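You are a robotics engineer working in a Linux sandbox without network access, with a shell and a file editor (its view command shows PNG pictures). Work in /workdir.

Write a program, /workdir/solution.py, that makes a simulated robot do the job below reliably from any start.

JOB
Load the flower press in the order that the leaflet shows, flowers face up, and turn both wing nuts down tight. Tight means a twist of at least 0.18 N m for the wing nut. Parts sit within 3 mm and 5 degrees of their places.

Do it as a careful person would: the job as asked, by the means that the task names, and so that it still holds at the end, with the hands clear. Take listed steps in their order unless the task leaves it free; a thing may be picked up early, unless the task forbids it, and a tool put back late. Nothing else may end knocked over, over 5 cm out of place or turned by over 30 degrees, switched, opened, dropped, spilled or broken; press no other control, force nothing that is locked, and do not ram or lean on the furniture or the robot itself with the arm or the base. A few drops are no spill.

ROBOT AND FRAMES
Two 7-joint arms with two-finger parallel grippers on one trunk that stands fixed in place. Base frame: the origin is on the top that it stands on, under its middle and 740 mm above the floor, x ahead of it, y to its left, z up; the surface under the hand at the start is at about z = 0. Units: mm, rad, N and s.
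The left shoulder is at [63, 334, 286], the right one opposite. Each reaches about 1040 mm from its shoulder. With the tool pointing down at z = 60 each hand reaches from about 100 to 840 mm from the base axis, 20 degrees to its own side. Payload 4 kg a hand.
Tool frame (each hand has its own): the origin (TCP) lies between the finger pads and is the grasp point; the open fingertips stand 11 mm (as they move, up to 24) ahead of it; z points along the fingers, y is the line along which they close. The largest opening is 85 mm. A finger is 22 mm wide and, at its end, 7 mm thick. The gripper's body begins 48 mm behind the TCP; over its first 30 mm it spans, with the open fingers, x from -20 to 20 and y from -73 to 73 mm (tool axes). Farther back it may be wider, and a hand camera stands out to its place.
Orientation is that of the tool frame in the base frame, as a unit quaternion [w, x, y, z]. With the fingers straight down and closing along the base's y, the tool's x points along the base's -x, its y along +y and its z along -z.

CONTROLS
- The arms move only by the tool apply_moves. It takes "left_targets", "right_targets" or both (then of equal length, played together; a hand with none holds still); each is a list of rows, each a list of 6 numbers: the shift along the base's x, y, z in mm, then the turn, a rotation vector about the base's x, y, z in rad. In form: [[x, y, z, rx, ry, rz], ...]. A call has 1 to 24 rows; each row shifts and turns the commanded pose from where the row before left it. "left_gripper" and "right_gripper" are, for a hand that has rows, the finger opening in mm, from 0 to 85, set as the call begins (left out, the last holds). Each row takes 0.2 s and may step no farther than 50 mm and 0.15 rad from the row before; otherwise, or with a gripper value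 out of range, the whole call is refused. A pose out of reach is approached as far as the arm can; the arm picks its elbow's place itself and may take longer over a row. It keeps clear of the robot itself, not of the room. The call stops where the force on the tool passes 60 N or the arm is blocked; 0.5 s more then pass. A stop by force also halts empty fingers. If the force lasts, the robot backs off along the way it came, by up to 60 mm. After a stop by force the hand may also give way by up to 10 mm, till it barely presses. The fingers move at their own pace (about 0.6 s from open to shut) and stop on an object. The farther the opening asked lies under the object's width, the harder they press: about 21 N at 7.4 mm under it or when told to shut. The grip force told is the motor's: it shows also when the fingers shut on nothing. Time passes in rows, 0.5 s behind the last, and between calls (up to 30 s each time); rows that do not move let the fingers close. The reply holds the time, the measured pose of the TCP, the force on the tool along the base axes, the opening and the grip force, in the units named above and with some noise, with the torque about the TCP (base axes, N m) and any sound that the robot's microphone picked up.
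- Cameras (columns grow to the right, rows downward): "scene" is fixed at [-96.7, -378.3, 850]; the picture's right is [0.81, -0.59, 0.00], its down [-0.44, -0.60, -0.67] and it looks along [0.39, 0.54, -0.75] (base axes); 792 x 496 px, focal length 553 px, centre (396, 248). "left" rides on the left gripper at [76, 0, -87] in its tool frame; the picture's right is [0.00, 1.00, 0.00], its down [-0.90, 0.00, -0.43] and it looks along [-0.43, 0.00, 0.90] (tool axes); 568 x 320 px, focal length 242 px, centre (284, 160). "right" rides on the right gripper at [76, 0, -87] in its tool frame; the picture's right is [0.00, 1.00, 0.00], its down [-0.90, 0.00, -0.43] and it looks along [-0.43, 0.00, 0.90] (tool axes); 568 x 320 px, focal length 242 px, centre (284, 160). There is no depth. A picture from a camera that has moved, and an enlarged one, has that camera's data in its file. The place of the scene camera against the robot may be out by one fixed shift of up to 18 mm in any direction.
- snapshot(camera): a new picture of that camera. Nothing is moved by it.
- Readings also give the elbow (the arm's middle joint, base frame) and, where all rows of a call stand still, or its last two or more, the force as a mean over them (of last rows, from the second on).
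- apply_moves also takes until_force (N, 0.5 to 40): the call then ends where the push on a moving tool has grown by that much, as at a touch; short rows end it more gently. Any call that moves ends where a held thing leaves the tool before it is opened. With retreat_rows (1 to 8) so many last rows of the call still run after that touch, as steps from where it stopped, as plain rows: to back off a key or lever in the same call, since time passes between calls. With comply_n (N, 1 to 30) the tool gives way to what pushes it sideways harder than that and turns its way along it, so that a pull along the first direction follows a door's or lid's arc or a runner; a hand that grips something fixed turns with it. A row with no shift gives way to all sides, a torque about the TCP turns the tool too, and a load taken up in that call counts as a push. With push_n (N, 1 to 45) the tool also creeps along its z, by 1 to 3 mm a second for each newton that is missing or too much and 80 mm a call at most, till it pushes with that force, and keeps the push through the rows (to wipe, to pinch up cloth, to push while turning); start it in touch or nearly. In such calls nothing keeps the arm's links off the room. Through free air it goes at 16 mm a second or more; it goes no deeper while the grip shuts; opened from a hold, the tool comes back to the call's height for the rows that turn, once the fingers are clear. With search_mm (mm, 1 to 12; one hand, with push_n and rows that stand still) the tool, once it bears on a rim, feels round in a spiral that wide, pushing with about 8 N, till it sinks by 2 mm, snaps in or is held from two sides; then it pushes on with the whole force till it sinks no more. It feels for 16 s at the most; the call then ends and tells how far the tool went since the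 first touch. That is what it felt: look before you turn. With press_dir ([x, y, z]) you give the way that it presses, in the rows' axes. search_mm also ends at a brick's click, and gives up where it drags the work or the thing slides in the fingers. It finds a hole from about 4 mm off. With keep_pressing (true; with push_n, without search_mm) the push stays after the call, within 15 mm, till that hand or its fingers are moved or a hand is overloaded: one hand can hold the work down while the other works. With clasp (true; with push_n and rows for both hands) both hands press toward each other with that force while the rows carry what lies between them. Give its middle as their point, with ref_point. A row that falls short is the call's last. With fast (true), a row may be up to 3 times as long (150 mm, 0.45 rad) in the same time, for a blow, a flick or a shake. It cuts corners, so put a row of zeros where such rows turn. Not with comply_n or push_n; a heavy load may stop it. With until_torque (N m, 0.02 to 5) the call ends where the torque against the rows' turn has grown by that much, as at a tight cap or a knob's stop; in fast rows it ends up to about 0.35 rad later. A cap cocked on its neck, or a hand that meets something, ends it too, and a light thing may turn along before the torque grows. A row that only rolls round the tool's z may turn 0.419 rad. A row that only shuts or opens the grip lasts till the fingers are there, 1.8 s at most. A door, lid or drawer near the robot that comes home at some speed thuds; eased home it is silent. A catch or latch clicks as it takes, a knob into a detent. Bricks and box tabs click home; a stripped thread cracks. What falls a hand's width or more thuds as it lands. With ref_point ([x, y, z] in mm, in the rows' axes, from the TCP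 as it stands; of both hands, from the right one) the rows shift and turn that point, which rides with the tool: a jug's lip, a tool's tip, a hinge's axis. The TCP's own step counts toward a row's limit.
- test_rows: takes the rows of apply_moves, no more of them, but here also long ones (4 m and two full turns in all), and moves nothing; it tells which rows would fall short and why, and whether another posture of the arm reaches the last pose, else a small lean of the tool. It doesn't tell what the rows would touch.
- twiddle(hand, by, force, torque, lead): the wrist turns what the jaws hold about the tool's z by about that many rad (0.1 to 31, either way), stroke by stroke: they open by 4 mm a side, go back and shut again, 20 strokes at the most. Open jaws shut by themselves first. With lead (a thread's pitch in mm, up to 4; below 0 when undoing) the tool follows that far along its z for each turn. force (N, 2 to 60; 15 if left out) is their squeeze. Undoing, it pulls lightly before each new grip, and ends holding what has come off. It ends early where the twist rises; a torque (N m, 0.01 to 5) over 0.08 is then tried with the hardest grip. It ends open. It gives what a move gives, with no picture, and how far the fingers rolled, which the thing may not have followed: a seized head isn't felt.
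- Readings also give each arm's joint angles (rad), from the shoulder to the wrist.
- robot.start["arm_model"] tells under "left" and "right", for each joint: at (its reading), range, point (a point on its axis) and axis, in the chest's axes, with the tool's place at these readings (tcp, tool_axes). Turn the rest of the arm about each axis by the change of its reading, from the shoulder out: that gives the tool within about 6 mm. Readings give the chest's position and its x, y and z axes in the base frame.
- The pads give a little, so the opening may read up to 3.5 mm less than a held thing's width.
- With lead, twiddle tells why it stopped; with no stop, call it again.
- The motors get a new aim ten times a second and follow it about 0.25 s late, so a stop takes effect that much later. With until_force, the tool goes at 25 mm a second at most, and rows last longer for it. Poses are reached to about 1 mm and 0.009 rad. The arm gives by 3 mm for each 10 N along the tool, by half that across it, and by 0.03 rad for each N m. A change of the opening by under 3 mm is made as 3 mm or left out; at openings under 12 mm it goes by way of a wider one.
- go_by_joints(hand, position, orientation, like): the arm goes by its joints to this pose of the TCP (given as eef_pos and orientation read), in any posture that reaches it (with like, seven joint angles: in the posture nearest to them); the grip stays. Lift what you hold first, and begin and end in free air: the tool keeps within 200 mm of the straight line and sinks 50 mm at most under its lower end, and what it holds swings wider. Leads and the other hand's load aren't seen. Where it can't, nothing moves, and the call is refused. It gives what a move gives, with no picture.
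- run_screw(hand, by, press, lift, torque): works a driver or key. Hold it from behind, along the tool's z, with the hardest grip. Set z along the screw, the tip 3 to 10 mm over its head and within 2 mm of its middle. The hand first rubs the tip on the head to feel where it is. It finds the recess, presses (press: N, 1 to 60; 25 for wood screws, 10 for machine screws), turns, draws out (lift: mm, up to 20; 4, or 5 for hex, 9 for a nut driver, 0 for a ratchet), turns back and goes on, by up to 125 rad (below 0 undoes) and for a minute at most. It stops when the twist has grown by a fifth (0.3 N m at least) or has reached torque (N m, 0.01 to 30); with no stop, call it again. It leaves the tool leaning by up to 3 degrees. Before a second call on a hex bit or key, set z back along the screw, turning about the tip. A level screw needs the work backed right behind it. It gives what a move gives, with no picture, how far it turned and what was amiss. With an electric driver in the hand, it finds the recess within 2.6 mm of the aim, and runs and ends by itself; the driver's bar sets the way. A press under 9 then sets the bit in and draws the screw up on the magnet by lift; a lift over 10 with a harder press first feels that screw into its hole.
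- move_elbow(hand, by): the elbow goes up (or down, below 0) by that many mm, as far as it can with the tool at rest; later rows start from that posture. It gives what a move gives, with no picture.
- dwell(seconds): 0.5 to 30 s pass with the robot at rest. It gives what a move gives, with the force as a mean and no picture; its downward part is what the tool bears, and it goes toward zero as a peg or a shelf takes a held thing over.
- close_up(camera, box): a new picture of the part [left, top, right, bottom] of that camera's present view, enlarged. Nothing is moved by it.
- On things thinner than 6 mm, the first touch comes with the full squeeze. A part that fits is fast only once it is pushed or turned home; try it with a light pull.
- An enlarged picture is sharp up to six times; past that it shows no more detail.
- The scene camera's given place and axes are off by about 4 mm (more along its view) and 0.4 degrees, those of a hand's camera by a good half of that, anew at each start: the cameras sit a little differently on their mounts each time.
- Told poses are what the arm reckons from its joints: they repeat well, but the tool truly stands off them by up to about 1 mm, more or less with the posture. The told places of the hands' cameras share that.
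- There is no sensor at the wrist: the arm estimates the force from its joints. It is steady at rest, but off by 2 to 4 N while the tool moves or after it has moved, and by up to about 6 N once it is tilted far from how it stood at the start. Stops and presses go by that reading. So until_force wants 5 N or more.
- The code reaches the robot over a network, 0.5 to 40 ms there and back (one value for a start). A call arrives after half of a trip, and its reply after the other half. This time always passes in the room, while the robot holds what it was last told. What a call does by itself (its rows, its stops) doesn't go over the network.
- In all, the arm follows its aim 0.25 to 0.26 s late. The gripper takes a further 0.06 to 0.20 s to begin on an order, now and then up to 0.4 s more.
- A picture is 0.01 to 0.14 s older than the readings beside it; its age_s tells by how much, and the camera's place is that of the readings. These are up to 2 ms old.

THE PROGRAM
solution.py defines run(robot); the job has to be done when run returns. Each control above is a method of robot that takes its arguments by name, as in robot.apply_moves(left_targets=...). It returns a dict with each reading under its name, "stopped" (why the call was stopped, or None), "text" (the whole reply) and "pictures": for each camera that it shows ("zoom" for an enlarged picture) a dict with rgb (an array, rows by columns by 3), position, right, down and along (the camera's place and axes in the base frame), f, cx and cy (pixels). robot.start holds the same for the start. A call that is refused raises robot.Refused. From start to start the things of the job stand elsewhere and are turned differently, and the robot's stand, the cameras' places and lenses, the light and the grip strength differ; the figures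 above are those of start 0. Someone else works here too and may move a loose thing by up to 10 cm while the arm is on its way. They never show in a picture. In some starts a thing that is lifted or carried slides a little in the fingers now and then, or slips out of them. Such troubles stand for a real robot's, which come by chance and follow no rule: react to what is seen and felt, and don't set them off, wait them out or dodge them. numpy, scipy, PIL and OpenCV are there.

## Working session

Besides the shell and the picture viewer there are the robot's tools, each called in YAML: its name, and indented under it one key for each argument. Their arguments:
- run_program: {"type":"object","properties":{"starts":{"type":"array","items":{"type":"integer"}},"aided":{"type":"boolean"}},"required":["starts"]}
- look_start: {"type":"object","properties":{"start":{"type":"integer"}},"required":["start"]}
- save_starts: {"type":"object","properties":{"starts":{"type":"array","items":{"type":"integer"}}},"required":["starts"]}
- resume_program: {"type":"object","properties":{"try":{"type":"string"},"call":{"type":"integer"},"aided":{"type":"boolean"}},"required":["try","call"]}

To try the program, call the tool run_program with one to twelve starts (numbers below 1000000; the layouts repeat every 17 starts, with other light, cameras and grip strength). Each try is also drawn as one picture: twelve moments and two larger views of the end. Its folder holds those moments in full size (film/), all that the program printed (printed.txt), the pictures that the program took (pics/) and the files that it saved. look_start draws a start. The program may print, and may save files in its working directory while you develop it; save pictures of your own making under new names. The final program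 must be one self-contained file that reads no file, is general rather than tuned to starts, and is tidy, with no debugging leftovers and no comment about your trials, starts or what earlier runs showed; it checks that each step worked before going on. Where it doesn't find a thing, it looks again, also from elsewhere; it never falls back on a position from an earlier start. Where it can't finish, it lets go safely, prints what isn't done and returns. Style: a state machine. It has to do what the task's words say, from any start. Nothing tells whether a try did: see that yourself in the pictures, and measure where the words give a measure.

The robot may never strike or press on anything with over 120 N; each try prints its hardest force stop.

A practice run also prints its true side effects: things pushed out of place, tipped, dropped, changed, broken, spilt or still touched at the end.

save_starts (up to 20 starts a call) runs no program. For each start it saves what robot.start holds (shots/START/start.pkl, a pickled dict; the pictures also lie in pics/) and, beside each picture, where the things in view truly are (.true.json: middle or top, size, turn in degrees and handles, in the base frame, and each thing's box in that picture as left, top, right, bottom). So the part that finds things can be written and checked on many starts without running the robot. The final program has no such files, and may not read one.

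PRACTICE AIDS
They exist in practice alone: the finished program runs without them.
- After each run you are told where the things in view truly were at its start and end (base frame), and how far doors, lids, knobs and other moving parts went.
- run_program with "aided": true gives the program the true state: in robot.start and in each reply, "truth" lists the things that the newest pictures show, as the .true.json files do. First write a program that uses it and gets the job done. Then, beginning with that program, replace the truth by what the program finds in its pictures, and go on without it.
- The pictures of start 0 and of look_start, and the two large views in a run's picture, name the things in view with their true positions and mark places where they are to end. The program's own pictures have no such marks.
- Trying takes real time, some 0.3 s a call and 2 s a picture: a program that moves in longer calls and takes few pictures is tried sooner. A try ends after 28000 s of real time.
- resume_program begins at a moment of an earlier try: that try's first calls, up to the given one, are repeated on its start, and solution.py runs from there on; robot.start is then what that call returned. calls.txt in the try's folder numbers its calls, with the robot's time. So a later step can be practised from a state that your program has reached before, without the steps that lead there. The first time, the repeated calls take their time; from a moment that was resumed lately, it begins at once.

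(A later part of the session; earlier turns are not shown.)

```bash
cd /workdir; cat dev/p7_bench.py; sed -n 1,200p dev/p8_job.py
```

```text
# ---------------------------------------------------------------------------------------------
# What is known about the table
# ---------------------------------------------------------------------------------------------

MOVED = 20.0


class Bench:
    """The press, what it holds so far, and the loose things as they were last seen."""

    def __init__(self, rig):
        self.rig = rig
        self.leaflet, self.leaflet_likeness = None, 0.25
        self.press, self.press_known, self.home = None, False, None
        self.layers = 0
        self.nuts = {}
        self.loose = []
        self.spare_vent = np.zeros(3)
        self.bare = np.zeros(table_points(0).shape[:2], np.uint8)

    @property
    def top(self):
        return LAYERS[self.layers - 1] if self.layers else BASE

    @property
    def height(self):
        return BASE.height + sum(kind.height for kind in LAYERS[:self.layers])

    @property
    def wanted(self):
        return (LAYERS + (NUT,))[self.layers]

    @property
    def seat(self):
        """Where the next layer belongs."""
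        return raised(self.press, self.height)

    @property
    def top_layer(self):
        return Thing(self.top, raised(self.seat, -self.top.height))

    @property
    def free_ends(self):
        return [end for end in ENDS if end not in self.nuts]

    def post(self, end):
        """The middle of a post's top."""
        return apply(self.press, (end * POST_X, 0, POST_TOP))

    def block(self, length, width, height, x=0.0):
        return Thing(Kind("block", length, width, height), self.press @ shift(x, 0, 0))

    def obstacles(self, thing):
        """What the fingers must not meet when they take this thing."""
        others = [other for other in self.loose if other.likeness > 0.6 and not same(other, thing)]
        knobs = [Thing(KNOB, other.pose) for other in others if other.kind is BOARD]
        posts = [self.block(40, 40, 72, end * POST_X) if end in self.nuts else self.block(8, 8, POST_TOP, end * POST_X)
                 for end in ENDS]
        knobs += [Thing(KNOB, self.top_layer.pose)] * (self.top is BOARD)
        return others + knobs + posts + [Thing(BASE, self.press), self.block(BASE.length, BOARD.width, self.height)]

    def candidates(self):
        """The loose things that may be the next part. A violet blotter on its face looks like a vent card."""
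        things = [thing for thing in self.loose if thing.kind is self.wanted]
        plain = [thing for thing in self.loose if thing.kind is VENT and thing.likeness > 0.6]
        if self.wanted is VIOLET and len(plain) > 1 and not any(thing.likeness > 0.6 for thing in things):
            plain.sort(key=lambda thing: np.linalg.norm(thing.place - self.spare_vent))
            things += [Thing(VIOLET, thing.pose, False, thing.likeness if rank else 0.4)
                       for rank, thing in enumerate(plain)]
        sure = [thing for thing in things if thing.likeness > 0.6]
        return list(filter(self.in_press, sure)) or list(filter(self.in_the_way, sure)) or things

    def in_the_way(self, thing):
        """Whether a vent card lies partly on the press or on another part. It must then go in before its twin."""
        rim = apply(thing.pose, border(VENT, -8, 0)) * (1, 1, 0)
        gaps = [other.distance(rim + (0, 0, other.place[2])).min() for other in self.obstacles(thing)]
        return thing.kind is VENT and thing.likeness > 0.75 and min(gaps) < 0.5

    def in_press(self, thing):
        """Whether a rough sighting may be of a layer on the stack."""
        if self.press is None or thing.kind is NUT:
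            return False
        offset = inverse(self.press) @ aligned(thing.pose, self.press)
        return abs(offset[0, 3]) < 60 and abs(offset[1, 3]) < 38 and abs(heading(offset)) < 0.25

    def post_under(self, nut):
        """The end whose post a nut sits on, or None."""
        return next((end for end in ENDS if np.all(np.abs(self.post(end) - nut.place) < (7, 7, 16))), None)

    def note_room(self, views):
        """Find the walls and the leaflet, which the arms have to keep off."""
        self.rig.mat_corner[1] = min(self.rig.mat_corner[1], find_mat_edge(views))
        score, pose = find_leaflet(views)
        log('leaflet', score, pose is not None and pose[:2, 3])  #DBG
        if score > min(self.leaflet_likeness, 0.7):
            self.leaflet, self.leaflet_likeness, self.rig.furniture = pose, score, leaflet_balls(pose)

    def clean(self, view):
        """A picture less the leaflet, whose drawings look like the parts."""
        return view if self.leaflet is None else view.without(leaflet_solid(self.leaflet))

    def sight_press(self, views, least):
        """The press's rough pose, if some picture shows it well enough."""
        matches = [(find_press(self.clean(view), self.top, self.height), view) for view in views]
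        (score, pose), _ = max(matches, key=lambda match: match[0][0] * match[1].trust)
        if score < least:
            return None
        return pose if self.press is None else aligned(pose, self.press)

    def off_press(self, pose):
        """How far the posts of a press at this pose are from where they are known to be."""
        return max(np.linalg.norm(apply(pose, (end * POST_X, 0, POST_TOP)) - self.post(end)) for end in ENDS)

    def fit_base(self, views, guess, spread, reach):
        """Measure the press by those edges of its base that the cards leave in sight."""
        if self.layers:
            stack = [Thing(VENT, raised(guess, height)).solid(1.0) for height in (BASE.height, self.height - 4)]
            views = [view.without(np.vstack(stack)) for view in views]
        return fit_edges(views, outline_of(BASE), guess, spread, reach)

    def fit_press(self, views, guess):
        if self.top is BOARD:
            return fit_shape(views, PRESS_SHAPE, [guess], (2, 2, 0, 0, 0, 0.02))
        fit = self.fit_base(views, guess, ON_TABLE, 8.0)
        if self.off_press(fit.pose) < 3:
            return self.fit_base(views, self.press, UNMOVED, 3.0)
        return self.fit_base(views, flat_pose(*fit.pose[:2, 3], 0, heading(fit.pose)), ON_TABLE, 4.0)

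    def press_gone(self, views):
        """Whether a hand's camera shows bare mat where the press was."""
        points = apply(self.press, border(BASE, -8, BASE.height))
        return any(np.sum(view.colours_at(points) == LABEL["mat"]) > 3 for view in views if view.arm)

    def measure_press(self, views):
        """Measure the press where it was, or else where it now seems to be. Tells whether it has stayed."""
        fit, gone = self.fit_press(views, self.press), self.press_gone(views)
        seen = self.sight_press(views, 0.6) if gone or fit.support < 0.85 else None
        if seen is not None and (gone or self.off_press(seen) < 3 * MOVED):
            fit = max(fit, self.fit_press(views, seen), key=lambda each: each.support + 0.05 * (each is fit))
        log('press', fit.support, fit.doubt, fit.pose[:3, 3], np.degrees(heading(fit.pose)), seen is not None and self.off_press(seen), gone)  #DBG
        if gone and not fit.sound and seen is None:
            self.press_known = False
            raise Trouble("the press is not where it was")
        pose = fit.pose if fit.sound else seen if gone else self.press
        stayed, self.press = self.off_press(pose) < MOVED, pose
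        return stayed

    def is_loose(self, thing):
        """False for what is not needed any more, lies off the mat, or is only a sight of the press."""
        if thing.kind not in LAYERS[self.layers:] + (NUT,) or not self.rig.on_mat(thing.place):
            return False
        return thing.kind is self.wanted or not self.in_press(thing)

    def sight_nuts(self, view):
        """The wing nuts on the table and, once the top board is on, those that lie on it."""
        if self.top is not BOARD:
            return find_nuts(view)
        stack = self.block(BOARD.length, BOARD.width, POST_TOP + NUT_MIDDLE)
        on_top = [nut for nut in find_nuts(view, STACK_TOP + 4) if stack.distance(nut.place) < 8]
        return on_top + find_nuts(view.without(stack.solid()))

    def note(self, views):
        """Bring the press and the loose things up to date with some pictures."""
        if not self.press_known or self.press_gone(views):
            seen = self.sight_press(views, 0.75)
            log('sight press', self.press_known, seen is not None and seen[:3, 3])  #DBG
            if seen is not None:
                self.press, self.press_known = seen, True
        posts = [self.block(44, 44, 80, end * POST_X).solid() for end in self.nuts]
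        views = [self.clean(view).without(*posts) for view in views]
        things = [thing for thing in self.loose if not any(view.covers(thing) for view in views)]
        for view in views:
            labels = view.colours_at(table_points(0))
            self.bare[labels != UNSEEN] = labels[labels != UNSEEN] <= LABEL["mat"]
            for thing in find_layers(view) + self.sight_nuts(view):
                thing.likeness *= view.trust
                things.append(thing)
        self.loose = []
        for thing in sorted(filter(self.is_loose, things), key=lambda thing: -thing.likeness):
            if not any(same(thing, other) for other in self.loose):
                self.loose.append(thing)
        kinds = [thing.kind for thing in self.loose]
        if VIOLET in kinds and VENT in kinds:
            self.spare_vent = self.loose[kinds.index(VENT)].place

    def forget(self, thing):
        self.loose = [other for other in self.loose if not same(other, thing)]

    def free_spot(self, arm, pose):
        """A pose of the tool, given near the origin, moved along the table to where hand and load have room."""
        points = table_points(0)
        room = cv2.distanceTransform(self.bare * self.rig.on_mat(points), cv2.DIST_L2, 3) * RASTER
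        balls = arm.hand(pose, FULL_OPENING, arm.load)
        balls, spots = balls[balls[:, 2] - balls[:, 3] < 50], []
        for (x, y, _), yaw in itertools.product(points[::4, ::4][room[::4, ::4] > 30], 2 * HALF_TURN[::2]):
            spot = flat_pose(x, y, 0, yaw)
            cells = np.int32((apply(spot, balls[:, :3]) - points[0, 0]) @ MAT_AXES[:3, 1::-1] / RASTER + 0.5)
            least = np.min(room[tuple(np.clip(cells, 0, np.subtract(room.shape, 1)).T)] - balls[:, 3])
            near = min(np.linalg.norm(each.shoulder[:2] - (x, y)) for each in self.rig.arms.values())
            cramped = max(0, 20 - least) / 10 + max(0, 160 - x) / 80 + max(0, 300 - near) / 60
            spots.append((cramped + arm.error(spot @ pose) / 800, spot @ pose))
        if not spots:
            raise Trouble("there is no free place on the table")
        spots = sorted(((cost + arm.strain(spot), spot) for cost, spot in sorted(spots, key=first)[:2000]), key=first)
        return min(spots[:20], key=lambda spot: spot[0] + arm.route(righted(raised(spot[1], CARRY_HEIGHT)))[0])[1]

    def better_place(self):
        """Where the closed press should be slid, or None: to give a hand room at a post, and in the end back."""
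        def cost(step):
            strain = min(easiest_stroke(arm, self.post(end) + step)[0] for arm in arms for end in self.free_ends)
            room = np.min(Thing(BASE, shift(*step) @ self.press).distance(others[:, :3]) - others[:, 3])
            return strain + np.linalg.norm(step) / 80 + max(0.0, 12 - room) / 6 * step.any()

        if not self.free_ends:
            stray = difference(aligned(self.press, self.home), self.home)
            return aligned(self.home, self.press) if np.linalg.norm(stray[:2]) > 30 or abs(stray[5]) > 0.3 else None
        arms = self.rig.arms.values()
        others = np.vstack([MAST, self.rig.furniture, *(arm.column for arm in arms),
                            *((*nut.place, NUT.length / 2) for nut in self.loose if nut.likeness > 0.6)])
        if (present := cost(np.zeros(3))) < 1.2:
            return None
        step = min(grid(*[range(-60, 61, 20)] * 2, (0,)), key=cost)
        return shift(*step) @ self.press if cost(step) < present - 0.5 else None

    def seated(self, thing):
        """Whether a layer lies on the stack face up. Off a post it would be far more askew than this."""
        miss = difference(aligned(thing.pose, self.press), self.seat)
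        return thing.face_up and np.all(np.abs(miss) < (11, 11, 9, 0.1, 0.1, 0.1))

    def left_to_do(self):
        steps = [f"the {kind.name} is not in the press" for kind in LAYERS[self.layers:]]
        return steps + ["a wing nut is not tight"] * (len(ENDS) - sum(self.nuts.values()))


# ---------------------------------------------------------------------------------------------
# The job
# ---------------------------------------------------------------------------------------------

LOOKOUTS = [(x, y, 230.0) for y in (-300, -40, 220, 460) for x in (200, 420)]
PROBES = ((0, 0), (2, 0), (-2, 0), (0, 1.6), (0, -1.6))
DRAG_OPENING, DRAG_PUSH, SLIDING_FORCE = 14.0, 14.0, 15.0
HANDOVER, HANDOVER_GAP = shift(380, 90, 380) @ turn(0, 0.6, 0), 30.0
RIGHTING_LEAN = 1.25
MOST_VISITS, MOST_STROKES = 12, 24

# A nut is turned under a push that holds the press on the mat up to well over the twist asked for.
START_PUSH, HOLDING_PUSH = 12.0, 30.0
COARSE_STEP, FINE_STEP = 0.4, 0.12
SOME_TWIST, AMPLE_TWIST = 0.12, 0.32
PRESS_FOLLOWS = 0.06


class Job:
    """The state machine: each state is a method that does one step, checks it and returns the next state."""

    def __init__(self, robot):
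        self.rig = Rig(robot)
        self.bench = Bench(self.rig)
        self.arm = self.rig.arms["left"]
        self.thing = None
        self.grip = None
        self.hold = None
        self.views = []
        self.failed = []
        self.end = None
        self.nut_height = None
        self.stroke_yaw = None
        self.strokes = 0
        self.twists = collections.defaultdict(list)
        self.lookouts = itertools.cycle(LOOKOUTS)

    def run(self):
        state, visits = self.begin, collections.Counter()
        while state:
            step = self.bench.layers, tuple(self.bench.nuts.items()), self.strokes, state.__name__
            visits[step] += 1
            if visits[step] > MOST_VISITS * (2 if state in (self.choose, self.look_around, self.examine) else 1):
                print(f"Giving up: '{state.__name__}' keeps failing.")
                break
            log('STATE', state.__name__)  #DBG
            try:
                state = state()
            except (Trouble, self.rig.robot.Refused) as trouble:
                print(f"Setback: {trouble}")
                state = self.recover
        self.leave()

    # Helpers

    def use(self, arm):
        """Make an arm the working one, with the other out of its way."""
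        self.arm = arm
        arm.other.withdraw()
        return arm

    def look(self, thing=None):
        """A picture by the working hand; an enlarged one, if it is of a nut."""
        if thing is not None and thing.kind is NUT:
            return look_closely(self.arm, apply(thing.pose, (0, 0, NUT_MIDDLE)), 64)
        return look(self.rig, self.arm)

    def measure(self, views):
        """Measure the chosen thing where it lies."""
        thing, kind = self.thing, self.thing.kind
        if kind is NUT:
            fit = settle_nut(views, measure_nut(views, apply(thing.pose, (0, 0, NUT_MIDDLE))))
            thing.face_up = tilt(fit.pose) < 0.7
            # Before the press's wood the brass shows only faintly; under the table there is no nut.
            fit.support += 0.15 * (fit.pose[2, 3] > BASE.height) - (fit.pose[2, 3] < -9)
        else:
            fit = settle_layer(views, kind, measure_layer(views, thing))
            share = face_shown(views, kind, fit.pose)
            thing.face_up = share > 0.5
            fit.support *= not 0.2 < share < 0.65
        log('measure', kind.name, fit.support, fit.doubt, fit.pose[:3, 3], np.degrees([heading(fit.pose), tilt(fit.pose)]), thing.face_up)  #DBG
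        if not fit.sound:
            raise Trouble(f"the {kind.name} is not where it seemed to be")
        thing.pose = aligned(fit.pose, thing.pose)

    def failed_at(self, thing):
        """The grips that have not worked on a thing where it lies now."""
        return [grip for place, grip in self.failed if np.linalg.norm((place - thing.place)[:2]) < 25]

    def plan_grip(self, thing, arms, views=()):
        """The best grip on a thing, as (cost, grip, thing)."""
        bench, failed = self.bench, self.failed_at(thing)
        strokes = {arm: self.plan_stroke(arm)[0] if thing.kind is NUT else 0.0 for arm in arms}

        def goal_strain(grip):
            if thing.kind in LAYERS and thing.face_up:
                return easiest(grip.arm, either_way(bench.seat), grip.hold(thing), thing.kind)[0]
            return strokes[grip.arm] if grip.part is NUT else min(strokes.values())

        cost, grip = choose_grip(arms, thing, bench.obstacles(thing), goal_strain, views, failed)
        return cost + 3 * (1 - thing.likeness) + 0.4 * len(failed), grip, thing

    def plan_stroke(self, arm, ends=None):
        """The post on which this arm turns a nut best, as (strain, yaw, end)."""
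        return min((*easiest_stroke(arm, self.bench.post(end)), end) for end in ends or self.bench.free_ends)

    def close_on(self, arm, kind):
        """Grip a thing. At a nut the fingers first feel down to its flange, so that they hold all of its hub."""
        if kind is NUT:
            arm.set_fingers(HUB_CLEAR)
            z0 = arm.pose[2, 3]  #DBG
            arm.feel_down_to(raised(arm.pose, -9), pace=2.0)
            log('flange', z0, arm.pose[2, 3], arm.opening, arm.read('wrist_force'))  #DBG
        if not -3.5 < arm.set_fingers(0) - kind.width < 1.8:
            raise Trouble(f"the fingers did not close on the {kind.name} as they should")

    def take(self):
        """Lower the open fingers round the chosen thing, or a part of it, then grip and lift it."""
        arm, thing, grip = self.arm, self.thing, self.grip
        arm.reach(grip.pose(thing, 22), within=1.0)
        missing = arm.feel_down_to(grip.pose(thing))
        if missing > 2.5 and thing.kind in LAYERS:
            # Spreading the fingers nudges a close neighbour aside.
            arm.set_fingers(min(grip.opening + 20, FULL_OPENING))
            arm.set_fingers(grip.opening)
            log('spread', missing)  #DBG
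            missing = arm.feel_down_to(grip.pose(thing))
        log('down', missing, arm.error(grip.pose(thing)))  #DBG
        if missing > {NUT: 2.0, WING_TIPS: 2.0}.get(grip.part, 6.0):
            raise Trouble(f"a finger meets something beside the {thing.kind.name}")
        self.close_on(arm, grip.part)
        log('closed', arm.opening)  #DBG
        self.set_hold(inverse(thing.pose) @ arm.pose)
        self.bench.forget(thing)
        arm.reach(raised(arm.pose, CARRY_HEIGHT - thing.solid()[:, 2].min()), pace=20.0)

    def carried(self):
        """The held thing, where it is now."""
        return Thing(self.thing.kind, self.arm.pose @ inverse(self.hold))

    def set_hold(self, hold):
        self.hold = hold
        self.arm.load = np.zeros((0, 4)) if hold is None else load_balls(self.thing.kind, hold)

    def check_hold(self, view):
        """Measure anew how the held thing lies in the fingers. Returns how far it has slid."""
        held = self.carried()
        if self.arm.opening < held.kind.width - 5:
            raise Trouble(f"the {held.kind.name} has left the fingers")
        if held.kind is NUT:
            fit = fit_shape([view], NUT_SHAPE, [held.pose], (1, 0.5, 0, 0, 0, 0.03))
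            log('nut hold', fit.support, inverse(self.arm.pose) @ fit.pose[:, 3])  #DBG
            if fit.support < 0.72:
                # Before wood the brass shows too faintly; the opening alone tells that the hub is held.
                return 0.0
        else:
            fit = measure_layer([view], held, IN_HAND)
        slip = nudge(difference(inverse(held.pose) @ fit.pose, np.eye(4)))
        if fit.doubt > 0.33 and abs(slip[0, 3]) < 3.5:
            # With only the far end in sight, the place along the length is better known from the pick.
            slip[0, 3] = 0.0
        slide = np.abs(Thing(held.kind, slip).solid() - Thing(held.kind, np.eye(4)).solid()).max()
        log('hold', fit.support, fit.doubt, slide, difference(inverse(held.pose) @ fit.pose, np.eye(4)))  #DBG
        if fit.support < 0.6:
            raise Trouble(f"the {held.kind.name} does not lie well in the fingers")
        self.set_hold(inverse(slip) @ self.hold)
        return slide

    def let_go(self):
        self.arm.set_fingers(max(self.arm.opening + 13, WINGS_CLEAR))
        self.set_hold(None)

    def resting_hold(self):
        """The tool's pose that lays the held thing on the origin. A toppled nut is tipped onto its flange."""
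        if self.grip.part is self.thing.kind:
            return self.hold
        pose = tool_pose(0, 0, 0, 0, self.grip.lean if self.grip.makeshift else RIGHTING_LEAN)
        rim = apply(pose @ inverse(self.hold), drum(10.5, 0))
        return shift(*-rim[rim[:, 2].argmin()]) @ pose

    def note_nut(self, end):
        """A nut is, or is about to be, on a post. It may have caught the thread, so it must not be lifted."""
        self.set_hold(None)
        self.bench.nuts[end] = False
        self.end, self.nut_height, self.strokes = end, THREAD_START, 0
        self.twists.clear()

    def tool_at_nut(self, place, yaw):
        return tool_pose(*place[:2], self.nut_height + NUT_TIPS + fingertip(NUT.width), yaw)

    # States: getting to know the table

    def begin(self):
        pictures = self.rig.robot.start["pictures"]
        self.bench.note_room([View(pictures[name], self.rig, self.rig.arms.get(name)) for name in pictures])
        for arm in self.rig.arms.values():
            arm.rise_to(FREE_HEIGHT + 30)
        return self.survey
```

```bash
cd /workdir; sed -n 200,620p dev/p8_job.py
```

```text
        return self.survey

    def survey(self):
        for arm in (self.arm, self.arm.other):
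            arm.withdraw()
        views = [look(self.rig, arm) for arm in (None, *self.rig.arms.values())]
        self.bench.note_room(views)
        self.bench.note(views)
        log('survey', self.bench.press is not None and self.bench.press[:3, 3], *[(t.kind.name[:4], t.place[:2].round().tolist(), round(float(t.likeness), 2), bool(t.face_up)) for t in self.bench.loose])  #DBG
        return self.choose

    def look_around(self):
        """Something is missing: look from the next of several places over the table."""
        point = next(self.lookouts)
        arm = self.use(min(self.rig.arms.values(), key=lambda arm: arm.strain(hover_pose(arm, point))))
        arm.travel(hover_pose(arm, point), FULL_OPENING, ROUGHLY)
        self.bench.note([look(self.rig), self.look()])
        return self.choose

    def calibrate(self):
        """Find how a hand's camera sits on its mount, from views all round the empty base."""
        bench = self.bench
        arm = self.use(next(arm for arm in (self.arm, self.arm.other) if not arm.calibrated))
        poses = [tool_pose(*bench.press[:2, 3], 165, heading(bench.press) + eighth * np.pi / 4) for eighth in range(8)]
        poses = sorted(poses, key=arm.strain)[:max(3, sum(arm.strain(pose) < 0.6 for pose in poses))]
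        if arm.strain(poses[-1]) < 1.5:
            poses.sort(key=lambda pose: arm.posture(pose)[0][6] * -np.sign(arm.read("joint angles")[6]))
            views = []
            for index in np.unique(np.linspace(0, len(poses) - 1, 4).round().astype(int)):
                arm.travel(poses[index], FULL_OPENING, ROUGHLY)
                views.append(self.look())
            seen = bench.sight_press(views[-1:], 0.6)
            fit = fit_edges(views, outline_of(BASE), bench.press if seen is None else seen, ON_TABLE, calibrate=True)
            log('calibrate', arm.side, len(views), fit.support, fit.doubt, fit.pose[:3, 3], difference(fit.mount, CAMERA_MOUNT) * [1, 1, 1, 1e3, 1e3, 1e3])  #DBG
            if not fit.sound:
                bench.press_known = False
                raise Trouble("the pictures of the base do not agree")
            arm.mount, bench.press = fit.mount, fit.pose
        arm.calibrated = True
        return self.choose

    def choose(self):
        """Decide what comes next, and with which hand."""
        bench, arms = self.bench, self.rig.arms.values()
        if not bench.press_known:
            return self.look_around
        if not all(arm.calibrated for arm in arms):
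            return self.calibrate
        if not all(bench.nuts.values()):
            return self.return_to_nut
        if bench.top is BOARD and bench.better_place() is not None:
            return self.slide_press
        if not bench.left_to_do():
            return None
        if not bench.candidates():
            return self.look_around
        _, self.grip, self.thing = min((self.plan_grip(thing, arms) for thing in bench.candidates()), key=first)
        log('choose', self.thing.kind.name, self.thing.place, self.thing.face_up, _, self.grip.arm.side, self.grip.part.name, self.grip.along, self.grip.yaw, self.grip.lean, self.grip.opening)  #DBG
        return self.examine

    # States: taking a part

    def examine(self):
        """Look at the chosen thing from near by, since it may have been moved."""
        arm, bench = self.use(self.grip.arm), self.bench
        self.failed.append((self.thing.place, self.grip))
        arm.travel(raised(self.grip.pose(self.thing), 150), self.grip.opening, ROUGHLY)
        bench.forget(self.thing)
        bench.note([self.look()])
        there = [thing for thing in bench.candidates() if same(thing, self.thing)]
        if not there:
            return self.choose if bench.candidates() else self.survey
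        self.thing, self.views = there[0], []
        for viewpoint in viewpoints(arm, raised(self.grip.pose(self.thing), 100), 0, 45):
            arm.travel(viewpoint, within=ROUGHLY)
            self.views.append(self.look(self.thing))
        self.measure(self.views)
        self.failed.pop()
        thing, tries = self.thing, len(self.failed_at(self.thing))
        if thing.kind is NUT and (end := bench.post_under(thing)):
            if end not in bench.nuts:
                self.note_nut(end)
            return self.survey
        if thing.kind in LAYERS and bench.seated(thing):
            return self.count_layer
        if thing.kind in LAYERS and bench.layers and bench.seated(Thing(thing.kind, thing.pose)):
            raise Trouble("that is only the card on top of the stack")
        toppled = thing.kind is NUT and not thing.face_up
        self.grip = self.plan_grip(thing, [arm] + [arm.other] * toppled, self.views)[1]
        log('grip', self.grip.arm.side, self.grip.part.name, self.grip.along, self.grip.yaw, self.grip.lean, self.grip.opening)  #DBG
        if thing.kind in (NUT, BOARD):
            return self.pick if self.grip.part is thing.kind else self.move_nut
        askew = abs(thing.pose[2, 1]) > 0.17
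        return self.drag if (tries % 6 < 5 if askew else tries % 3 == 2) else self.pick

    def pick(self):
        arm, thing, grip = self.arm, self.thing, self.grip
        self.failed.append((thing.place, grip))
        arm.travel(raised(grip.pose(thing), 100), grip.opening)
        arm.reach(grip.pose(thing, 42))
        self.measure(self.views + [self.look(thing)])
        if arm.error(grip.pose(thing, 42)) > 25:
            raise Trouble(f"the {thing.kind.name} lies otherwise than it seemed")
        self.take()
        self.check_hold(self.look(self.carried()))
        self.failed.pop()
        if thing.kind is NUT:
            return self.bring_nut
        return self.bring_layer if thing.face_up else self.turn_over

    # States: putting right what has slipped or fallen

    def recover(self):
        """After a setback, empty the hand gently and take a new look at everything."""
        arm = self.arm
        if self.hold is not None and arm.set_fingers(0) > 2:
            return self.put_back
        self.set_hold(None)
        if arm.read("grip_force") > 5:
            arm.ease_off()
            self.let_go()
        return self.survey

    def put_back(self):
        """Lay the held thing on the rest that it came from, or else on a free part of the table."""
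        arm = self.use(self.arm)
        arm.rise_to(CARRY_HEIGHT + 25)
        self.failed.append((self.thing.place, self.grip))
        strain, place = easiest(arm, either_way(self.thing.pose), self.hold, self.thing.kind)
        at_home = self.thing.on_rest and strain < 1.5
        pose = place @ self.hold if at_home else self.bench.free_spot(arm, self.resting_hold())
        log('spot', pose[:3, 3], heading(pose), arm.strain(pose))  #DBG
        arm.travel(raised(pose, CARRY_HEIGHT))
        arm.feel_down_to(raised(pose, -1))
        self.let_go()
        return self.survey

    def drag(self):
        """Slide a card that leans on something, or is hemmed in, with the fingertips on its face."""
        thing = self.thing
        self.failed.append((thing.place, self.grip))
        middle = apply(thing.pose, (0, np.clip(40 * thing.pose[2, 1], -8, 8), thing.kind.height))
        poses = either_way(tool_pose(*middle + (0, 0, fingertip(DRAG_OPENING)), heading(thing.pose)))
        arm, pose = min(itertools.product(self.rig.arms.values(), poses),
                        key=lambda plan: plan[0].strain(plan[1], DRAG_OPENING) + plan[0].error(plan[1]) / 1000)
        self.use(arm).travel(raised(pose, 100), DRAG_OPENING)
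        arm.reach(raised(pose, 20))
        arm.feel_down_to(raised(pose, -4))
        way = way_out(thing, self.bench.obstacles(thing))
        descent = -0.6 * way @ thing.pose[:3, 2] / thing.pose[2, 2]
        arm.command([STILL] * 3 + split(np.r_[way + (0, 0, descent), 0, 0, 0], 2.0), push_n=DRAG_PUSH)
        log('drag', way, arm.pose[:3, 3] - pose[:3, 3], arm.read('wrist_force'))  #DBG
        arm.rise_to(120)
        thing.pose = flat_pose(*thing.place + way, heading(thing.pose))
        return self.examine

    def turn_over(self):
        """A layer lies face down: hold it upright between the hands, and take it from its other side."""
        giver, taker, kind = self.arm, self.arm.other, self.thing.kind
        toward = np.sign(taker.shoulder[1]) * np.pi / 2
        giver.travel(raised(giver.pose, 100), within=ROUGHLY)
        giver.travel(HANDOVER @ tool_pose(0, 0, 0, toward, (np.pi + self.grip.lean) / 2))
        self.check_hold(self.look())
        layer = turned_over(self.carried())
        layer.pose = max(either_way(layer.pose), key=lambda way: way[2, 0])
        held_at = apply(inverse(layer.pose), giver.pose[:3, 3])[0]
        grip = Grip(taker, kind, held_at + HANDOVER_GAP * (1 if held_at < 6 else -1), 0, 0, kind.width + 20)
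        taker.travel(grip.pose(layer, 70), grip.opening)
        taker.reach(grip.pose(layer, -3), pace=10.0, within=1.5)
        log('handover', held_at, taker.error(grip.pose(layer, -3)))  #DBG
        self.close_on(taker, kind)
        self.let_go()
        self.arm, self.thing, self.grip = taker, layer, grip
        self.set_hold(inverse(layer.pose) @ taker.pose)
        giver.reach(giver.pose @ shift(0, 0, -70), pace=20.0)
        self.use(taker)
        self.check_hold(self.look())
        strain, _ = easiest(taker, either_way(self.bench.seat), self.hold, kind)
        return self.bring_layer if strain < 1.5 else self.put_back

    def move_nut(self):
        """A nut is hemmed in or lies on its side: take it by its wings, to stand it on a free place."""
        arm, grip = self.use(self.grip.arm), self.grip
        self.failed.append((self.thing.place, grip))
        arm.travel(raised(grip.pose(self.thing), 100), grip.opening)
        self.take()
        return self.put_back

    # States: a layer

    def bring_layer(self):
        """Carry the layer to the press, and measure both in the same pictures."""
        arm, bench, kind, views = self.arm, self.bench, self.thing.kind, []
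        _, above = easiest(arm, either_way(raised(bench.press, CARRY_HEIGHT + 8)), self.hold, kind)
        camera_ahead = abs((self.hold @ arm.mount)[0, 3])
        for viewpoint in viewpoints(arm, above @ self.hold, BASE.length / 2 - camera_ahead, 110):
            arm.travel(viewpoint, within=ROUGHLY)
            view = self.look()
            self.check_hold(view)
            if not face_shown([view], kind, self.carried().pose):
                raise Trouble(f"the {kind.name} does not show its face")
            views.append(view.without(self.carried().solid(1.5)))
        return self.thread_layer if bench.measure_press(views) else self.bring_layer

    def thread_layer(self):
        """Lower the layer onto both posts; where it rests on one, try again a little to the side."""
        arm = self.arm
        press = aligned(self.bench.press, self.carried().pose)
        arm.travel(raised(press, CARRY_HEIGHT) @ self.hold)
        arm.reach(raised(press, POST_TOP + 9) @ self.hold, pace=10.0)
        self.check_hold(self.look())
        for probe in PROBES:
            place = press @ shift(*probe, 0)
            arm.reach(raised(place, POST_TOP + 5) @ self.hold, pace=10.0, within=0.5)
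            missing = arm.feel_down_to(raised(place, POST_TOP - 10) @ self.hold)
            log('in', probe, missing, difference(inverse(place) @ self.carried().pose, np.eye(4)) * [1, 1, 1, 80, 80, 80], arm.read('wrist_force'))  #DBG
            if max(missing, self.check_hold(self.look())) < 5:
                return self.lower_layer
            arm.reach(raised(arm.pose, 18 - missing), pace=10.0)
        arm.reach(raised(arm.pose, 30), pace=15.0)
        return self.check_press

    def check_press(self):
        """The layer does not go on, so the free hand takes a clear look at the press."""
        helper = self.arm.other
        self.arm.withdraw()
        helper.travel(hover_pose(helper, apply(self.bench.press, (0, 0, 165))), FULL_OPENING, ROUGHLY)
        self.bench.measure_press([look(self.rig, helper)])
        helper.withdraw()
        return self.bring_layer

    def lower_layer(self):
        arm, layer = self.arm, self.carried()
        tips = apply(self.hold, finger_outline(layer.kind.width))[:, 2].min()
        pose = raised(arm.pose, self.bench.height + max(-tips, 0) + 0.5 - layer.place[2])
        if arm.feel_down_to(pose) > 3:
            arm.feel_down_to(pose)
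        log('seat', arm.pose[2, 3] - pose[2, 3], tips, arm.read('wrist_force'))  #DBG
        self.let_go()
        return self.inspect_layer

    def inspect_layer(self):
        arm, bench, kind = self.arm, self.bench, self.thing.kind
        arm.reach(raised(arm.pose, 110), pace=25.0)
        view = self.look()
        with contextlib.suppress(Trouble):
            bench.measure_press([view.without(Thing(kind, bench.seat).solid(3))])
        fit = fit_edges([view], outline_of(kind), bench.seat, ON_POSTS, 4.0)
        layer = Thing(kind, fit.pose, face_shown([view], kind, fit.pose) > 0.65)
        log('inspect', fit.support, layer.face_up, difference(fit.pose, bench.seat))  #DBG
        if fit.support < 0.5 or not bench.seated(layer):
            raise Trouble(f"the {kind.name} does not lie in its place")
        return self.count_layer

    def count_layer(self):
        print(f"The {self.thing.kind.name} is in the press.")
        self.bench.forget(self.thing)
        self.bench.layers += 1
        self.bench.home = self.bench.press
        self.failed.clear()
        return self.choose

    # States: a wing nut

    def slide_press(self):
        """Slide the press over the mat by its top board."""
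        bench, goal = self.bench, self.bench.better_place()
        board, way = bench.top_layer, goal @ inverse(bench.press)
        _, grip = choose_grip(self.rig.arms.values(), board, bench.obstacles(board),
                              lambda each: each.arm.strain(way @ each.pose(board)))
        log('slide', _, grip.arm.side, grip.along, grip.lean, goal[:3, 3] - bench.press[:3, 3])  #DBG
        arm = self.use(grip.arm)
        arm.travel(grip.pose(board, 100), grip.opening)
        if bench.measure_press([self.look()]):
            arm.reach(grip.pose(bench.top_layer, 30), within=2.0)
            if arm.feel_down_to(grip.pose(bench.top_layer)) > 6:
                raise Trouble("a finger meets something beside the top board")
            self.close_on(arm, BOARD)
            grasp = inverse(bench.press) @ arm.pose
            arm.line(goal @ grasp, pace=5.0, until_force=SLIDING_FORCE)
            press = arm.pose @ inverse(grasp)
            bench.press = flat_pose(*press[:2, 3], 0, heading(press))
            self.let_go()
            arm.reach(raised(arm.pose, 100), pace=25.0)
            bench.measure_press([self.look()])
        return self.choose

    def bring_nut(self):
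        """Carry the nut to a free post, measure the post's top, and set the nut on it."""
        arm, bench = self.arm, self.bench
        _, self.stroke_yaw, self.end = self.plan_stroke(arm)
        log('stroke plan', _, self.stroke_yaw, self.end)  #DBG
        axes = turn(0, 0, self.stroke_yaw - heading(self.hold))
        arm.travel(shift(*bench.post(self.end) + (0, 0, 60)) @ axes @ self.hold)
        if not bench.measure_press([self.look().without(self.carried().solid(5))]):
            return self.bring_nut
        post, views = bench.post(self.end), []
        for viewpoint in viewpoints(arm, shift(*post + (0, 0, 25)) @ axes @ self.hold, -25, 28):
            arm.reach(viewpoint, within=ROUGHLY)
            views.append(look_closely(arm, post, 40).without(self.carried().solid(4)))
        fit = fit_shape(views, POST_SHAPE, [shift(*post + step) for step in grid((-3, 0, 3), (-3, 0, 3), (0,))],
                        (1, 1, 1, 0, 0, 0))
        log('post', fit.support, fit.pose[:3, 3], fit.pose[:3, 3] - post)  #DBG
        if fit.support < 0.75:
            raise Trouble("the post is not where it was")
        self.check_hold(self.look(self.carried()))
        arm.reach(shift(*fit.pose[:2, 3], POST_TOP + 9) @ axes @ self.hold, within=0.5)
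        return self.set_nut

    def set_nut(self):
        """Lower the nut onto the post, and feel round for it if it does not sink."""
        arm, hold = self.arm, self.hold
        if arm.opening < NUT.width - 5:
            raise Trouble("the wing nut has slid in the fingers")
        self.note_nut(self.end)
        arm.feel_down_to(raised(arm.pose, THREAD_START + hold[2, 3] - arm.pose[2, 3]))
        log('nut down', (arm.pose @ inverse(hold))[:3, 3], arm.read('wrist_force'))  #DBG
        for search in ({}, {"search_mm": 3.0}):
            if arm.pose[2, 3] - hold[2, 3] > THREAD_START + 1.6 and arm.opening > NUT.width - 5:
                arm.command([STILL] * 4, push_n=START_PUSH, **search)
                log('searched', search, (arm.pose @ inverse(hold))[:3, 3])  #DBG
        if abs(arm.pose[2, 3] - hold[2, 3] - THREAD_START) > 2.2 or arm.opening < NUT.width - 5:
            raise Trouble("the wing nut may not be on its post")
        return self.turn_nut

    def turn_nut(self):
        """One clockwise stroke. The nut is tight once the twist has grown amply, or takes the press along."""
        arm, bench, twists = self.arm, self.bench, self.twists[self.arm]
        push = HOLDING_PUSH if self.strokes else START_PUSH
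        arm.check(arm.command([STILL] * 4, push_n=push, keep_pressing=True))
        bench.measure_press([self.look()])
        resting_yaw, tight = heading(bench.press), False
        low = self.strokes > 10 or self.nut_height < STACK_TOP + 1.8
        remaining = np.pi + wrap(heading(arm.pose) - self.stroke_yaw)
        n0 = len(twists)  #DBG
        while remaining > 0.03 and not tight:
            step = min(remaining, FINE_STEP if low else COARSE_STEP)
            arm.roll(-step, push)
            remaining -= step
            twists.append(arm.read("moment")[2])
            growth = np.mean(twists[-3:]) - np.median(twists)
            low = low or twists[-1] - np.median(twists) > AMPLE_TWIST
            if low and (growth > SOME_TWIST or len(twists) < 12 or remaining <= 0.03):
                bench.measure_press([self.look()])
                tight = growth > AMPLE_TWIST or wrap(resting_yaw - heading(bench.press)) > PRESS_FOLLOWS
        log('stroke', self.strokes, np.array(twists[n0:]), 'turned', wrap(resting_yaw - heading(bench.press)), 'F', arm.read('wrist_force'), arm.opening, arm.pose[:3, 3], 'base', np.median(twists), 'h', self.nut_height)  #DBG
        self.nut_height -= 0.4 * THREAD_PITCH
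        self.strokes += 1
        place = arm.pose[:2, 3]
        arm.ease_off()
        arm.set_fingers(WINGS_CLEAR)
        arm.reach(self.tool_at_nut(place, heading(arm.pose)), within=2.5)
        if tight or self.strokes == MOST_STROKES:
            return self.count_nut if tight and self.nut_height < STACK_TOP + 2.5 else self.abandon_nut
        return self.regrip_nut

    def regrip_nut(self):
        """Roll back with open fingers; the nut, seen from both sides, is then taken by its hub."""
        arm = self.arm
        nut = Thing(NUT, shift(*arm.pose[:2, 3], self.nut_height))
        views = [self.look(nut)]
        for _ in range(2):
            arm.roll(np.pi / 2)
            arm.raise_elbow()
        views.append(self.look(nut))
        fit = fit_shape(views, NUT_SHAPE, [nut.pose @ turn(0, 0, yaw) for yaw in HALF_TURN], (1, 1, 1, 0, 0, 0.06))
        log('regrip', self.strokes, fit.support, fit.pose[:3, 3], difference(fit.pose, nut.pose)[:3])  #DBG
        if fit.support < 0.65:
            if self.strokes < 2:
                del self.bench.nuts[self.end]
            raise Trouble("no wing nut is seen on the post")
        yaw = self.stroke_yaw + wrap(heading(fit.pose) - NUT_FLAT - self.stroke_yaw + 1.2, np.pi) - 1.2
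        pose = self.tool_at_nut(fit.pose[:2, 3], yaw)
        arm.reach(raised(pose, max(arm.pose[2, 3] - pose[2, 3], 0)), opening=WINGS_CLEAR)
        arm.reach(pose, pace=8.0, within=0.7)
        self.close_on(arm, NUT)
        self.nut_height = min(self.nut_height, arm.pose[2, 3] - ON_FLANGE)
        return self.turn_nut

    def return_to_nut(self):
        """After a setback, go back to the nut that is on its post but not tight."""
        bench = self.bench
        plans = [(self.plan_stroke(arm, [self.end]), arm) for arm in self.rig.arms.values()]
        (_, self.stroke_yaw, _), arm = min(plans, key=lambda plan: plan[0][0] - 0.5 * bool(self.twists[plan[1]]))
        self.use(arm).travel(tool_pose(*bench.post(self.end) + (0, 0, 100), self.stroke_yaw - np.pi), WINGS_CLEAR)
        if not bench.measure_press([self.look()]):
            return self.return_to_nut
        arm.reach(tool_pose(*bench.post(self.end) + (0, 0, 55), self.stroke_yaw - np.pi))
        return self.regrip_nut

    def count_nut(self):
        self.arm.reach(raised(self.arm.pose, 45), pace=15.0)
        print("A wing nut is tight.")
        self.bench.nuts[self.end] = True
        self.failed.clear()
        return self.choose

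    def abandon_nut(self):
        print("Giving up: a wing nut does not come down tight on the top board.")
        return None

    # The end

    def leave(self):
        """Set down what is held, take the hands away, and tell what is not done."""
        for arm in (self.arm, self.arm.other):
            with contextlib.suppress(Trouble, self.rig.robot.Refused):
                if len(arm.load):
                    arm.feel_down_to(raised(arm.pose, -self.carried().solid()[:, 2].min()))
                    self.let_go()
                elif arm.read("grip_force") > 5:
                    arm.ease_off()
                    arm.set_fingers(FULL_OPENING)
                arm.withdraw()
        left = self.bench.left_to_do()
        print("Not done: " + "; ".join(left) + "." if left else "The press is loaded and both wing nuts are tight.")


def run(robot):
    Job(robot).run()
```

```bash
cd /workdir; cat dev/lib.py; cat dev/off.py; cat dev/build.sh; cat dev/wrap.py; cat w/unused.py; grep -n -i "setback\|Setback" runs/030_start*/printed.txt | cut -c1-160
```

```text
import pickle,cv2,numpy as np,glob,sys
np.set_printoptions(precision=2,suppress=True,linewidth=200)
def load(run):
    S=pickle.load(open(glob.glob(f'/workdir/runs/{run}*/shots.pkl')[0],'rb'))
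    for p in S: p['rgb']=cv2.imdecode(p['png'],1)
    return S
def sheet(ims,cols,w,out='/workdir/w/a.png',labels=None,h=None):
    h=h or int(w*320/568); R=[]
    for i,im in enumerate(ims):
        im=np.clip(im,0,255).astype('u1')
        if im.ndim==2: im=np.dstack([im]*3)
        k=min(w/im.shape[1],h/im.shape[0]); im=cv2.resize(im[:,:,::-1],None,fx=k,fy=k,interpolation=cv2.INTER_AREA if k<1 else cv2.INTER_CUBIC)
        c=np.zeros((h,w,3),'u1'); c[:im.shape[0],:im.shape[1]]=im[:h,:w]
        if labels: cv2.putText(c,str(labels[i]),(4,14),0,.5,(0,0,255),1)
        R.append(c)
    while len(R)%cols: R.append(R[0]*0)
    cv2.imwrite(out,np.vstack([np.hstack(R[i:i+cols]) for i in range(0,len(R),cols)]))
def sub(f,a,b):
    f=glob.glob('/workdir/dev/'+f+'_*.py')[0]; s=open(f).read(); assert s.count(a)==1,(f,s.count(a),a); open(f,'w').write(s.replace(a,b))
exec(open('/workdir/dev/lib.py').read())
import os,types,time,json
exec(compile(''.join(open(f).read() for f in sorted(glob.glob('/workdir/dev/p[1-8]*_*.py'))),'parts','exec'))
RUNS=['014_start9','014_start4']+['015_start%d'%i for i in(0,12,1000,15,2,7,16,5)]
KINDS={k.name:k for k in LAYERS+(BASE,NUT)}
def exact(run): return run+'/../'+run
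def open_run(run):
    S=pickle.load(open(f'/workdir/runs/{run}/shots.pkl','rb')); n=int(run.split('start')[1])
    rig=Rig(types.SimpleNamespace(start=pickle.load(open(f'/workdir/shots/{n if os.path.exists(f"/workdir/shots/{n}") else n%17}/start.pkl','rb'))))
    return S,rig
def view(p,rig):
    p['rgb']=cv2.imdecode(p['png'],1); rig.reading=p['state']
    v=View(p,rig,rig.arms.get(p['cam'])); v.tag=p['tag']; v.truth=p['truth']; del p['rgb']; return v
def things(truth):
    out=[]
    for t in truth or []:
        if t['name'] in KINDS:
            th=Thing(KINDS[t['name']],flat_pose(*t['centre'][:2],t['centre'][2]-t['size'][2]/2-(.5 if t['size'][2]%2 else 0),np.radians(t['yaw']))); th.tilt=t['tilt']; out.append(th)
    return out
PAL=np.array([(70,90,130),(230,230,230),(0,180,0),(255,100,180),(130,0,255),(200,90,0),(240,220,120),(255,255,0),(0,0,0)])
def labelpic(v): return PAL[v.labels]*(0.35+.65*v.free[...,None])
def layout_truth(n):
    tr={}
    for f in sorted(glob.glob(f'/workdir/shots/{n%17}/pics/*.true.json')):
        for t in json.load(open(f))['things']: tr[t['name'],tuple(t['centre'])]=t
    return list(tr.values())
def drawfit(v,outline,pose,k=3):
    im=cv2.resize(v.rgb,None,fx=k,fy=k,interpolation=cv2.INTER_CUBIC).clip(0,255).astype('u1'); n,(P,U,A,D)=trace(v,outline,pose,v.pose,1.0)
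    for u in v.project(apply(pose,outline.points)): cv2.circle(im,tuple(np.int32((u+.5)*k)),1,(0,0,255),-1)
    m=np.sum((v.project(apply(pose,P))-U)*A,1)/D
    for u,mm in zip(U,m): cv2.circle(im,tuple(np.int32((u+.5)*k)),2,(0,255,0) if abs(mm)<2 else (255,0,0),-1)
    return im
def calibrate(S,rig,verbose=False):
    for h,a in rig.arms.items():
        V=[view(p,rig) for p in S if p['tag']=='calib' and p['cam']==h]
        if not V: continue
        T=[t for v in V for t in things(v.truth)]; b=[t for t in T if t.kind is BASE][0]; top=max([t.place[2]+t.kind.height for t in T if np.linalg.norm(t.place[:2]-b.place[:2])<8])
        if top>17: V=[v.without(apply(b.pose,grid((-95,95),(-27,27),(16,top)))) if 0 else v for v in V]
        t0=time.time(); F=fit_edges(V,outline_of(BASE),b.pose,ON_TABLE,calibrate=True); a.mount=F.mount
        if verbose: print(h,'top',top,'sup %.2f'%F.support,'base',difference(F.pose,b.pose)*[1,1,1,57,57,57],'mount',difference(F.mount,CAMERA_MOUNT)*[1,1,1,1e3,1e3,1e3],'single',np.array([(inverse(F.pose)@fit_edges([v],outline_of(BASE),F.pose,(10,10,5,.001,.001,.1)).pose)[:3,3] for v in V]).T.round(1).tolist(),'%.1fs'%(time.time()-t0))
def drawshape(v,shape,pose,show=False):
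    c=shape.paint(v,pose); im=v.rgb.copy()
    if show:
        g=np.median(v.tones[(c<0)&(v.free>0)],axis=0); im=np.dstack([127+127*np.clip(shape.evidence(v,g),-1,1)*v.free]*3)
    im[cv2.morphologyEx(np.uint8(c>0),cv2.MORPH_GRADIENT,np.ones((2,2)))>0]=(0,0,255); return im
def rec(run):
    R=pickle.load(open(glob.glob(f'/workdir/runs/{run}/rec.pkl')[0],'rb')); return R
def recview(R,n,rig):
    name,k,r=R[n]; p=dict(list(r['pictures'].values())[0]); p['rgb']=cv2.imdecode(p['rgb'],1)
    rig.reading=next(R[i][2] for i in range(n,-1,-1) if isinstance(R[i][2],dict) and 'clock' in R[i][2]); return View(p,rig,rig.arms.get(k.get('camera')))
def recrig(R): return Rig(types.SimpleNamespace(start=R[0][2]))
def calls(run,a,b,side):
    R=rec(run); rig=recrig(R); arm=rig.arms[side]
    for n in range(a,b+1):
        name,k,r=R[n]
        if isinstance(r,str): print(n,name,r); continue
        if 'clock' in r: rig.reading=r
        rows=np.array(k.get(side+'_targets',[[0]*6])); 
        print(n,name,len(rows),rows.sum(0),{a:b for a,b in k.items() if 'targets' not in a and a not in('position','orientation','like')},'->',arm.pose[:3,3],'yaw %.2f'%heading(arm.pose),np.array(arm.read('joint angles')),'st %.1f'%arm.strain(arm.pose),[l[:170] for l in r['text'].split('\n') if not l.startswith(('left_','right_','chest','clock','picture'))])
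def log(*a): pass
def snaps(R,a,b): return [n for n in range(a,b+1) if R[n][0] in('snapshot','close_up')]
def logmounts(run,rig):
    import re
    for l in open(f'/workdir/runs/{run}/log.txt'):
        if ' calibrate ' in l and 'STATE' not in l:
            d=np.array(re.findall(r'\[([^\]]*)\]',l)[1].split(),float)/[1,1,1,1e3,1e3,1e3]; rig.arms[l.split()[3]].mount=moved(CAMERA_MOUNT,d)
def opened(run):
    R=rec(run); rig=recrig(R); logmounts(run,rig); Bench(rig).note_room([recview([('s',{'camera':c},dict(R[0][2],pictures={c:R[0][2]['pictures'][c]}))],0,rig) for c in('scene','left','right')]); return R,rig
def brief(run,a,b,side):
    R=rec(run); rig=recrig(R); arm=rig.arms[side]
    for n in range(a,b+1):
        name,k,r=R[n]
        if isinstance(r,str) or 'clock' not in r: continue
        rig.reading=r; rows=np.array(k.get(side+'_targets',[[0]*6])).sum(0)
        print(n,name[:6],rows[[2,5]],k.get(side+'_gripper',''),k.get('push_n',''),'%.1f'%r['clock'],arm.pose[:3,3].round(1),'yaw %.2f'%heading(arm.pose),'op',arm.opening,arm.read('wrist_force'),arm.read('moment')[2],(r['stopped'] or '')[:25])
# build.sh [final | extra dev file]
cd /workdir
if [ "$1" = final ]; then cat dev/p[1-8]*_*.py | grep -v '#DBG$' > solution.py
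else cat dev/p[1-8]*_*.py $1 dev/wrap.py > solution.py; fi
python3 -m py_compile solution.py && wc -l solution.py


import builtins, pickle, time, traceback
np.set_printoptions(precision=2, suppress=True, linewidth=250)
LOG = []; REC = []; NOW = {'clock': 0, 'n': 0, 't0': time.time()}
def log(*a):
    a = ['%.2f' % x if isinstance(x, (float, np.floating)) else str(x) for x in a]
    LOG.append('%4d %4.0f ' % (NOW['n'], NOW['clock']) + ' '.join(a))
def print(*a):
    log('PRINT', *a)
    if not str(a[0]).startswith(('The ', 'A wing')) or 'loaded' in a[0]:
        NOW['p'] = NOW.get('p', 0) + 1
        if NOW['p'] < 5 or not a[0].startswith('Setback'): builtins.print('%.0f' % NOW['clock'], str(a[0])[:90])
def slim(r):
    r = dict(r); r['pictures'] = {k: dict(p, rgb=cv2.imencode('.png', np.asarray(p['rgb']))[1]) for k, p in r.get('pictures', {}).items()}
    return r
class Spy:
    def __init__(s, robot): s.robot = robot; s.start = robot.start; s.Refused = robot.Refused; REC.append(('start', {}, slim(robot.start)))
    def __getattr__(s, name):
        def call(**k):
            NOW['n'] += 1
            try: r = getattr(s.robot, name)(**k)
            except s.Refused as e: REC.append((name, k, str(e))); log('REFUSED', name, e); raise
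            REC.append((name, k, slim(r))); NOW['clock'] = r.get('clock', NOW['clock'])
            if r.get('stopped'): log('STOP', name, r['stopped'][:150])
            for l in r['text'].split('\n'):
                if 'sound' in l or 'microphone' in l or 'heard' in l: log('SOUND', l[:150])
            return r
        return call
_run = run
def run(robot):
    try: _run(Spy(robot))
    except Exception: t = traceback.format_exc(); log(t); builtins.print(t[-700:])
    log('wall %.0f' % (time.time() - NOW['t0']))
    open('log.txt', 'w').write('\n'.join(LOG) + '\n'); pickle.dump(REC, open('rec.pkl', 'wb'))
import ast,re,collections
src=open('/workdir/solution.py').read(); T=ast.parse(src)
words=collections.Counter(re.findall(r'[A-Za-z_]\w*',src))
names=set()
for n in ast.walk(T):
    if isinstance(n,(ast.FunctionDef,ast.ClassDef)): names.add(n.name)
    if isinstance(n,ast.Name) and isinstance(n.ctx,ast.Store): names.add(n.id)
    if isinstance(n,ast.Attribute) and isinstance(n.ctx,ast.Store): names.add(n.attr)
    if isinstance(n,ast.arg): names.add(n.arg)
    if isinstance(n,ast.alias): names.add(n.asname or n.name)
print('once',[n for n in names if words[n]<2])
for f in ast.walk(T):
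    if isinstance(f,ast.FunctionDef):
        st={n.id for n in ast.walk(f) if isinstance(n,ast.Name) and isinstance(n.ctx,ast.Store)}|{a.arg for a in f.args.args}
        ld={n.id for n in ast.walk(f) if isinstance(n,ast.Name) and isinstance(n.ctx,ast.Load)}
        u=[x for x in st-ld if x not in('self',) and not x.startswith('_')]
        if u: print(f.name,u)
import builtins
glob={n.id for s in T.body for n in ast.walk(s) if isinstance(n,ast.Name) and isinstance(n.ctx,ast.Store)}|names|set(dir(builtins))
print('undefined',{n.id for n in ast.walk(T) if isinstance(n,ast.Name) and isinstance(n.ctx,ast.Load)}-glob)
runs/030_start151/printed.txt:1:160 Setback: the violet blotter is not where it seemed to be
runs/030_start151/printed.txt:2:927 Setback: no wing nut is seen on the post
runs/030_start151/printed.txt:3:981 Setback: no wing nut is seen on the post
runs/030_start151/printed.txt:4:1035 Setback: no wing nut is seen on the post
runs/030_start153/printed.txt:1:330 Setback: the top board is not where it seemed to be
runs/030_start154/printed.txt:1:251 Setback: the left hand stopped in row 4 (left hand): the held thing left the tool
runs/030_start154/printed.txt:2:277 Setback: the left hand stopped in row 5 (left hand): the held thing left the tool
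runs/030_start154/printed.txt:3:306 Setback: the left hand stopped in row 7 (left hand): the held thing left the tool
runs/030_start154/printed.txt:4:866 Setback: the right hand stopped in row 5 (right hand): the held thing left the tool
runs/030_start156/printed.txt:1:150 Setback: the fingers did not close on the violet blotter as they should
runs/030_start156/printed.txt:2:188 Setback: the fingers did not close on the violet blotter as they should
runs/030_start156/printed.txt:3:223 Setback: the fingers did not close on the violet blotter as they should
runs/030_start156/printed.txt:4:259 Setback: a finger meets something beside the violet blotter
runs/030_start157/printed.txt:1:105 Setback: the vent card has left the fingers
runs/030_start158/printed.txt:1:730 Setback: the fingers did not close on the wing nut as they should
runs/030_start159/printed.txt:1:362 Setback: the fingers did not close on the wing nut as they should
runs/030_start160/printed.txt:1:171 Setback: the right hand stopped in row 4 (right hand): the held thing left the tool
runs/030_start160/printed.txt:2:364 Setback: the left hand stopped in row 7 (left hand): the held thing left the tool
runs/030_start160/printed.txt:3:443 Setback: the right hand stopped in row 4 (right hand): the held thing left the tool
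runs/030_start162/printed.txt:1:114 Setback: the right hand stopped in row 3 (right hand): the held thing left the tool
runs/030_start162/printed.txt:2:190 Setback: the right hand stopped in row 5 (right hand): the held thing left the tool
runs/030_start162/printed.txt:3:305 Setback: the left hand stopped in row 5 (left hand): the held thing left the tool
runs/030_start162/printed.txt:4:419 Setback: a finger meets something beside the vent card
```

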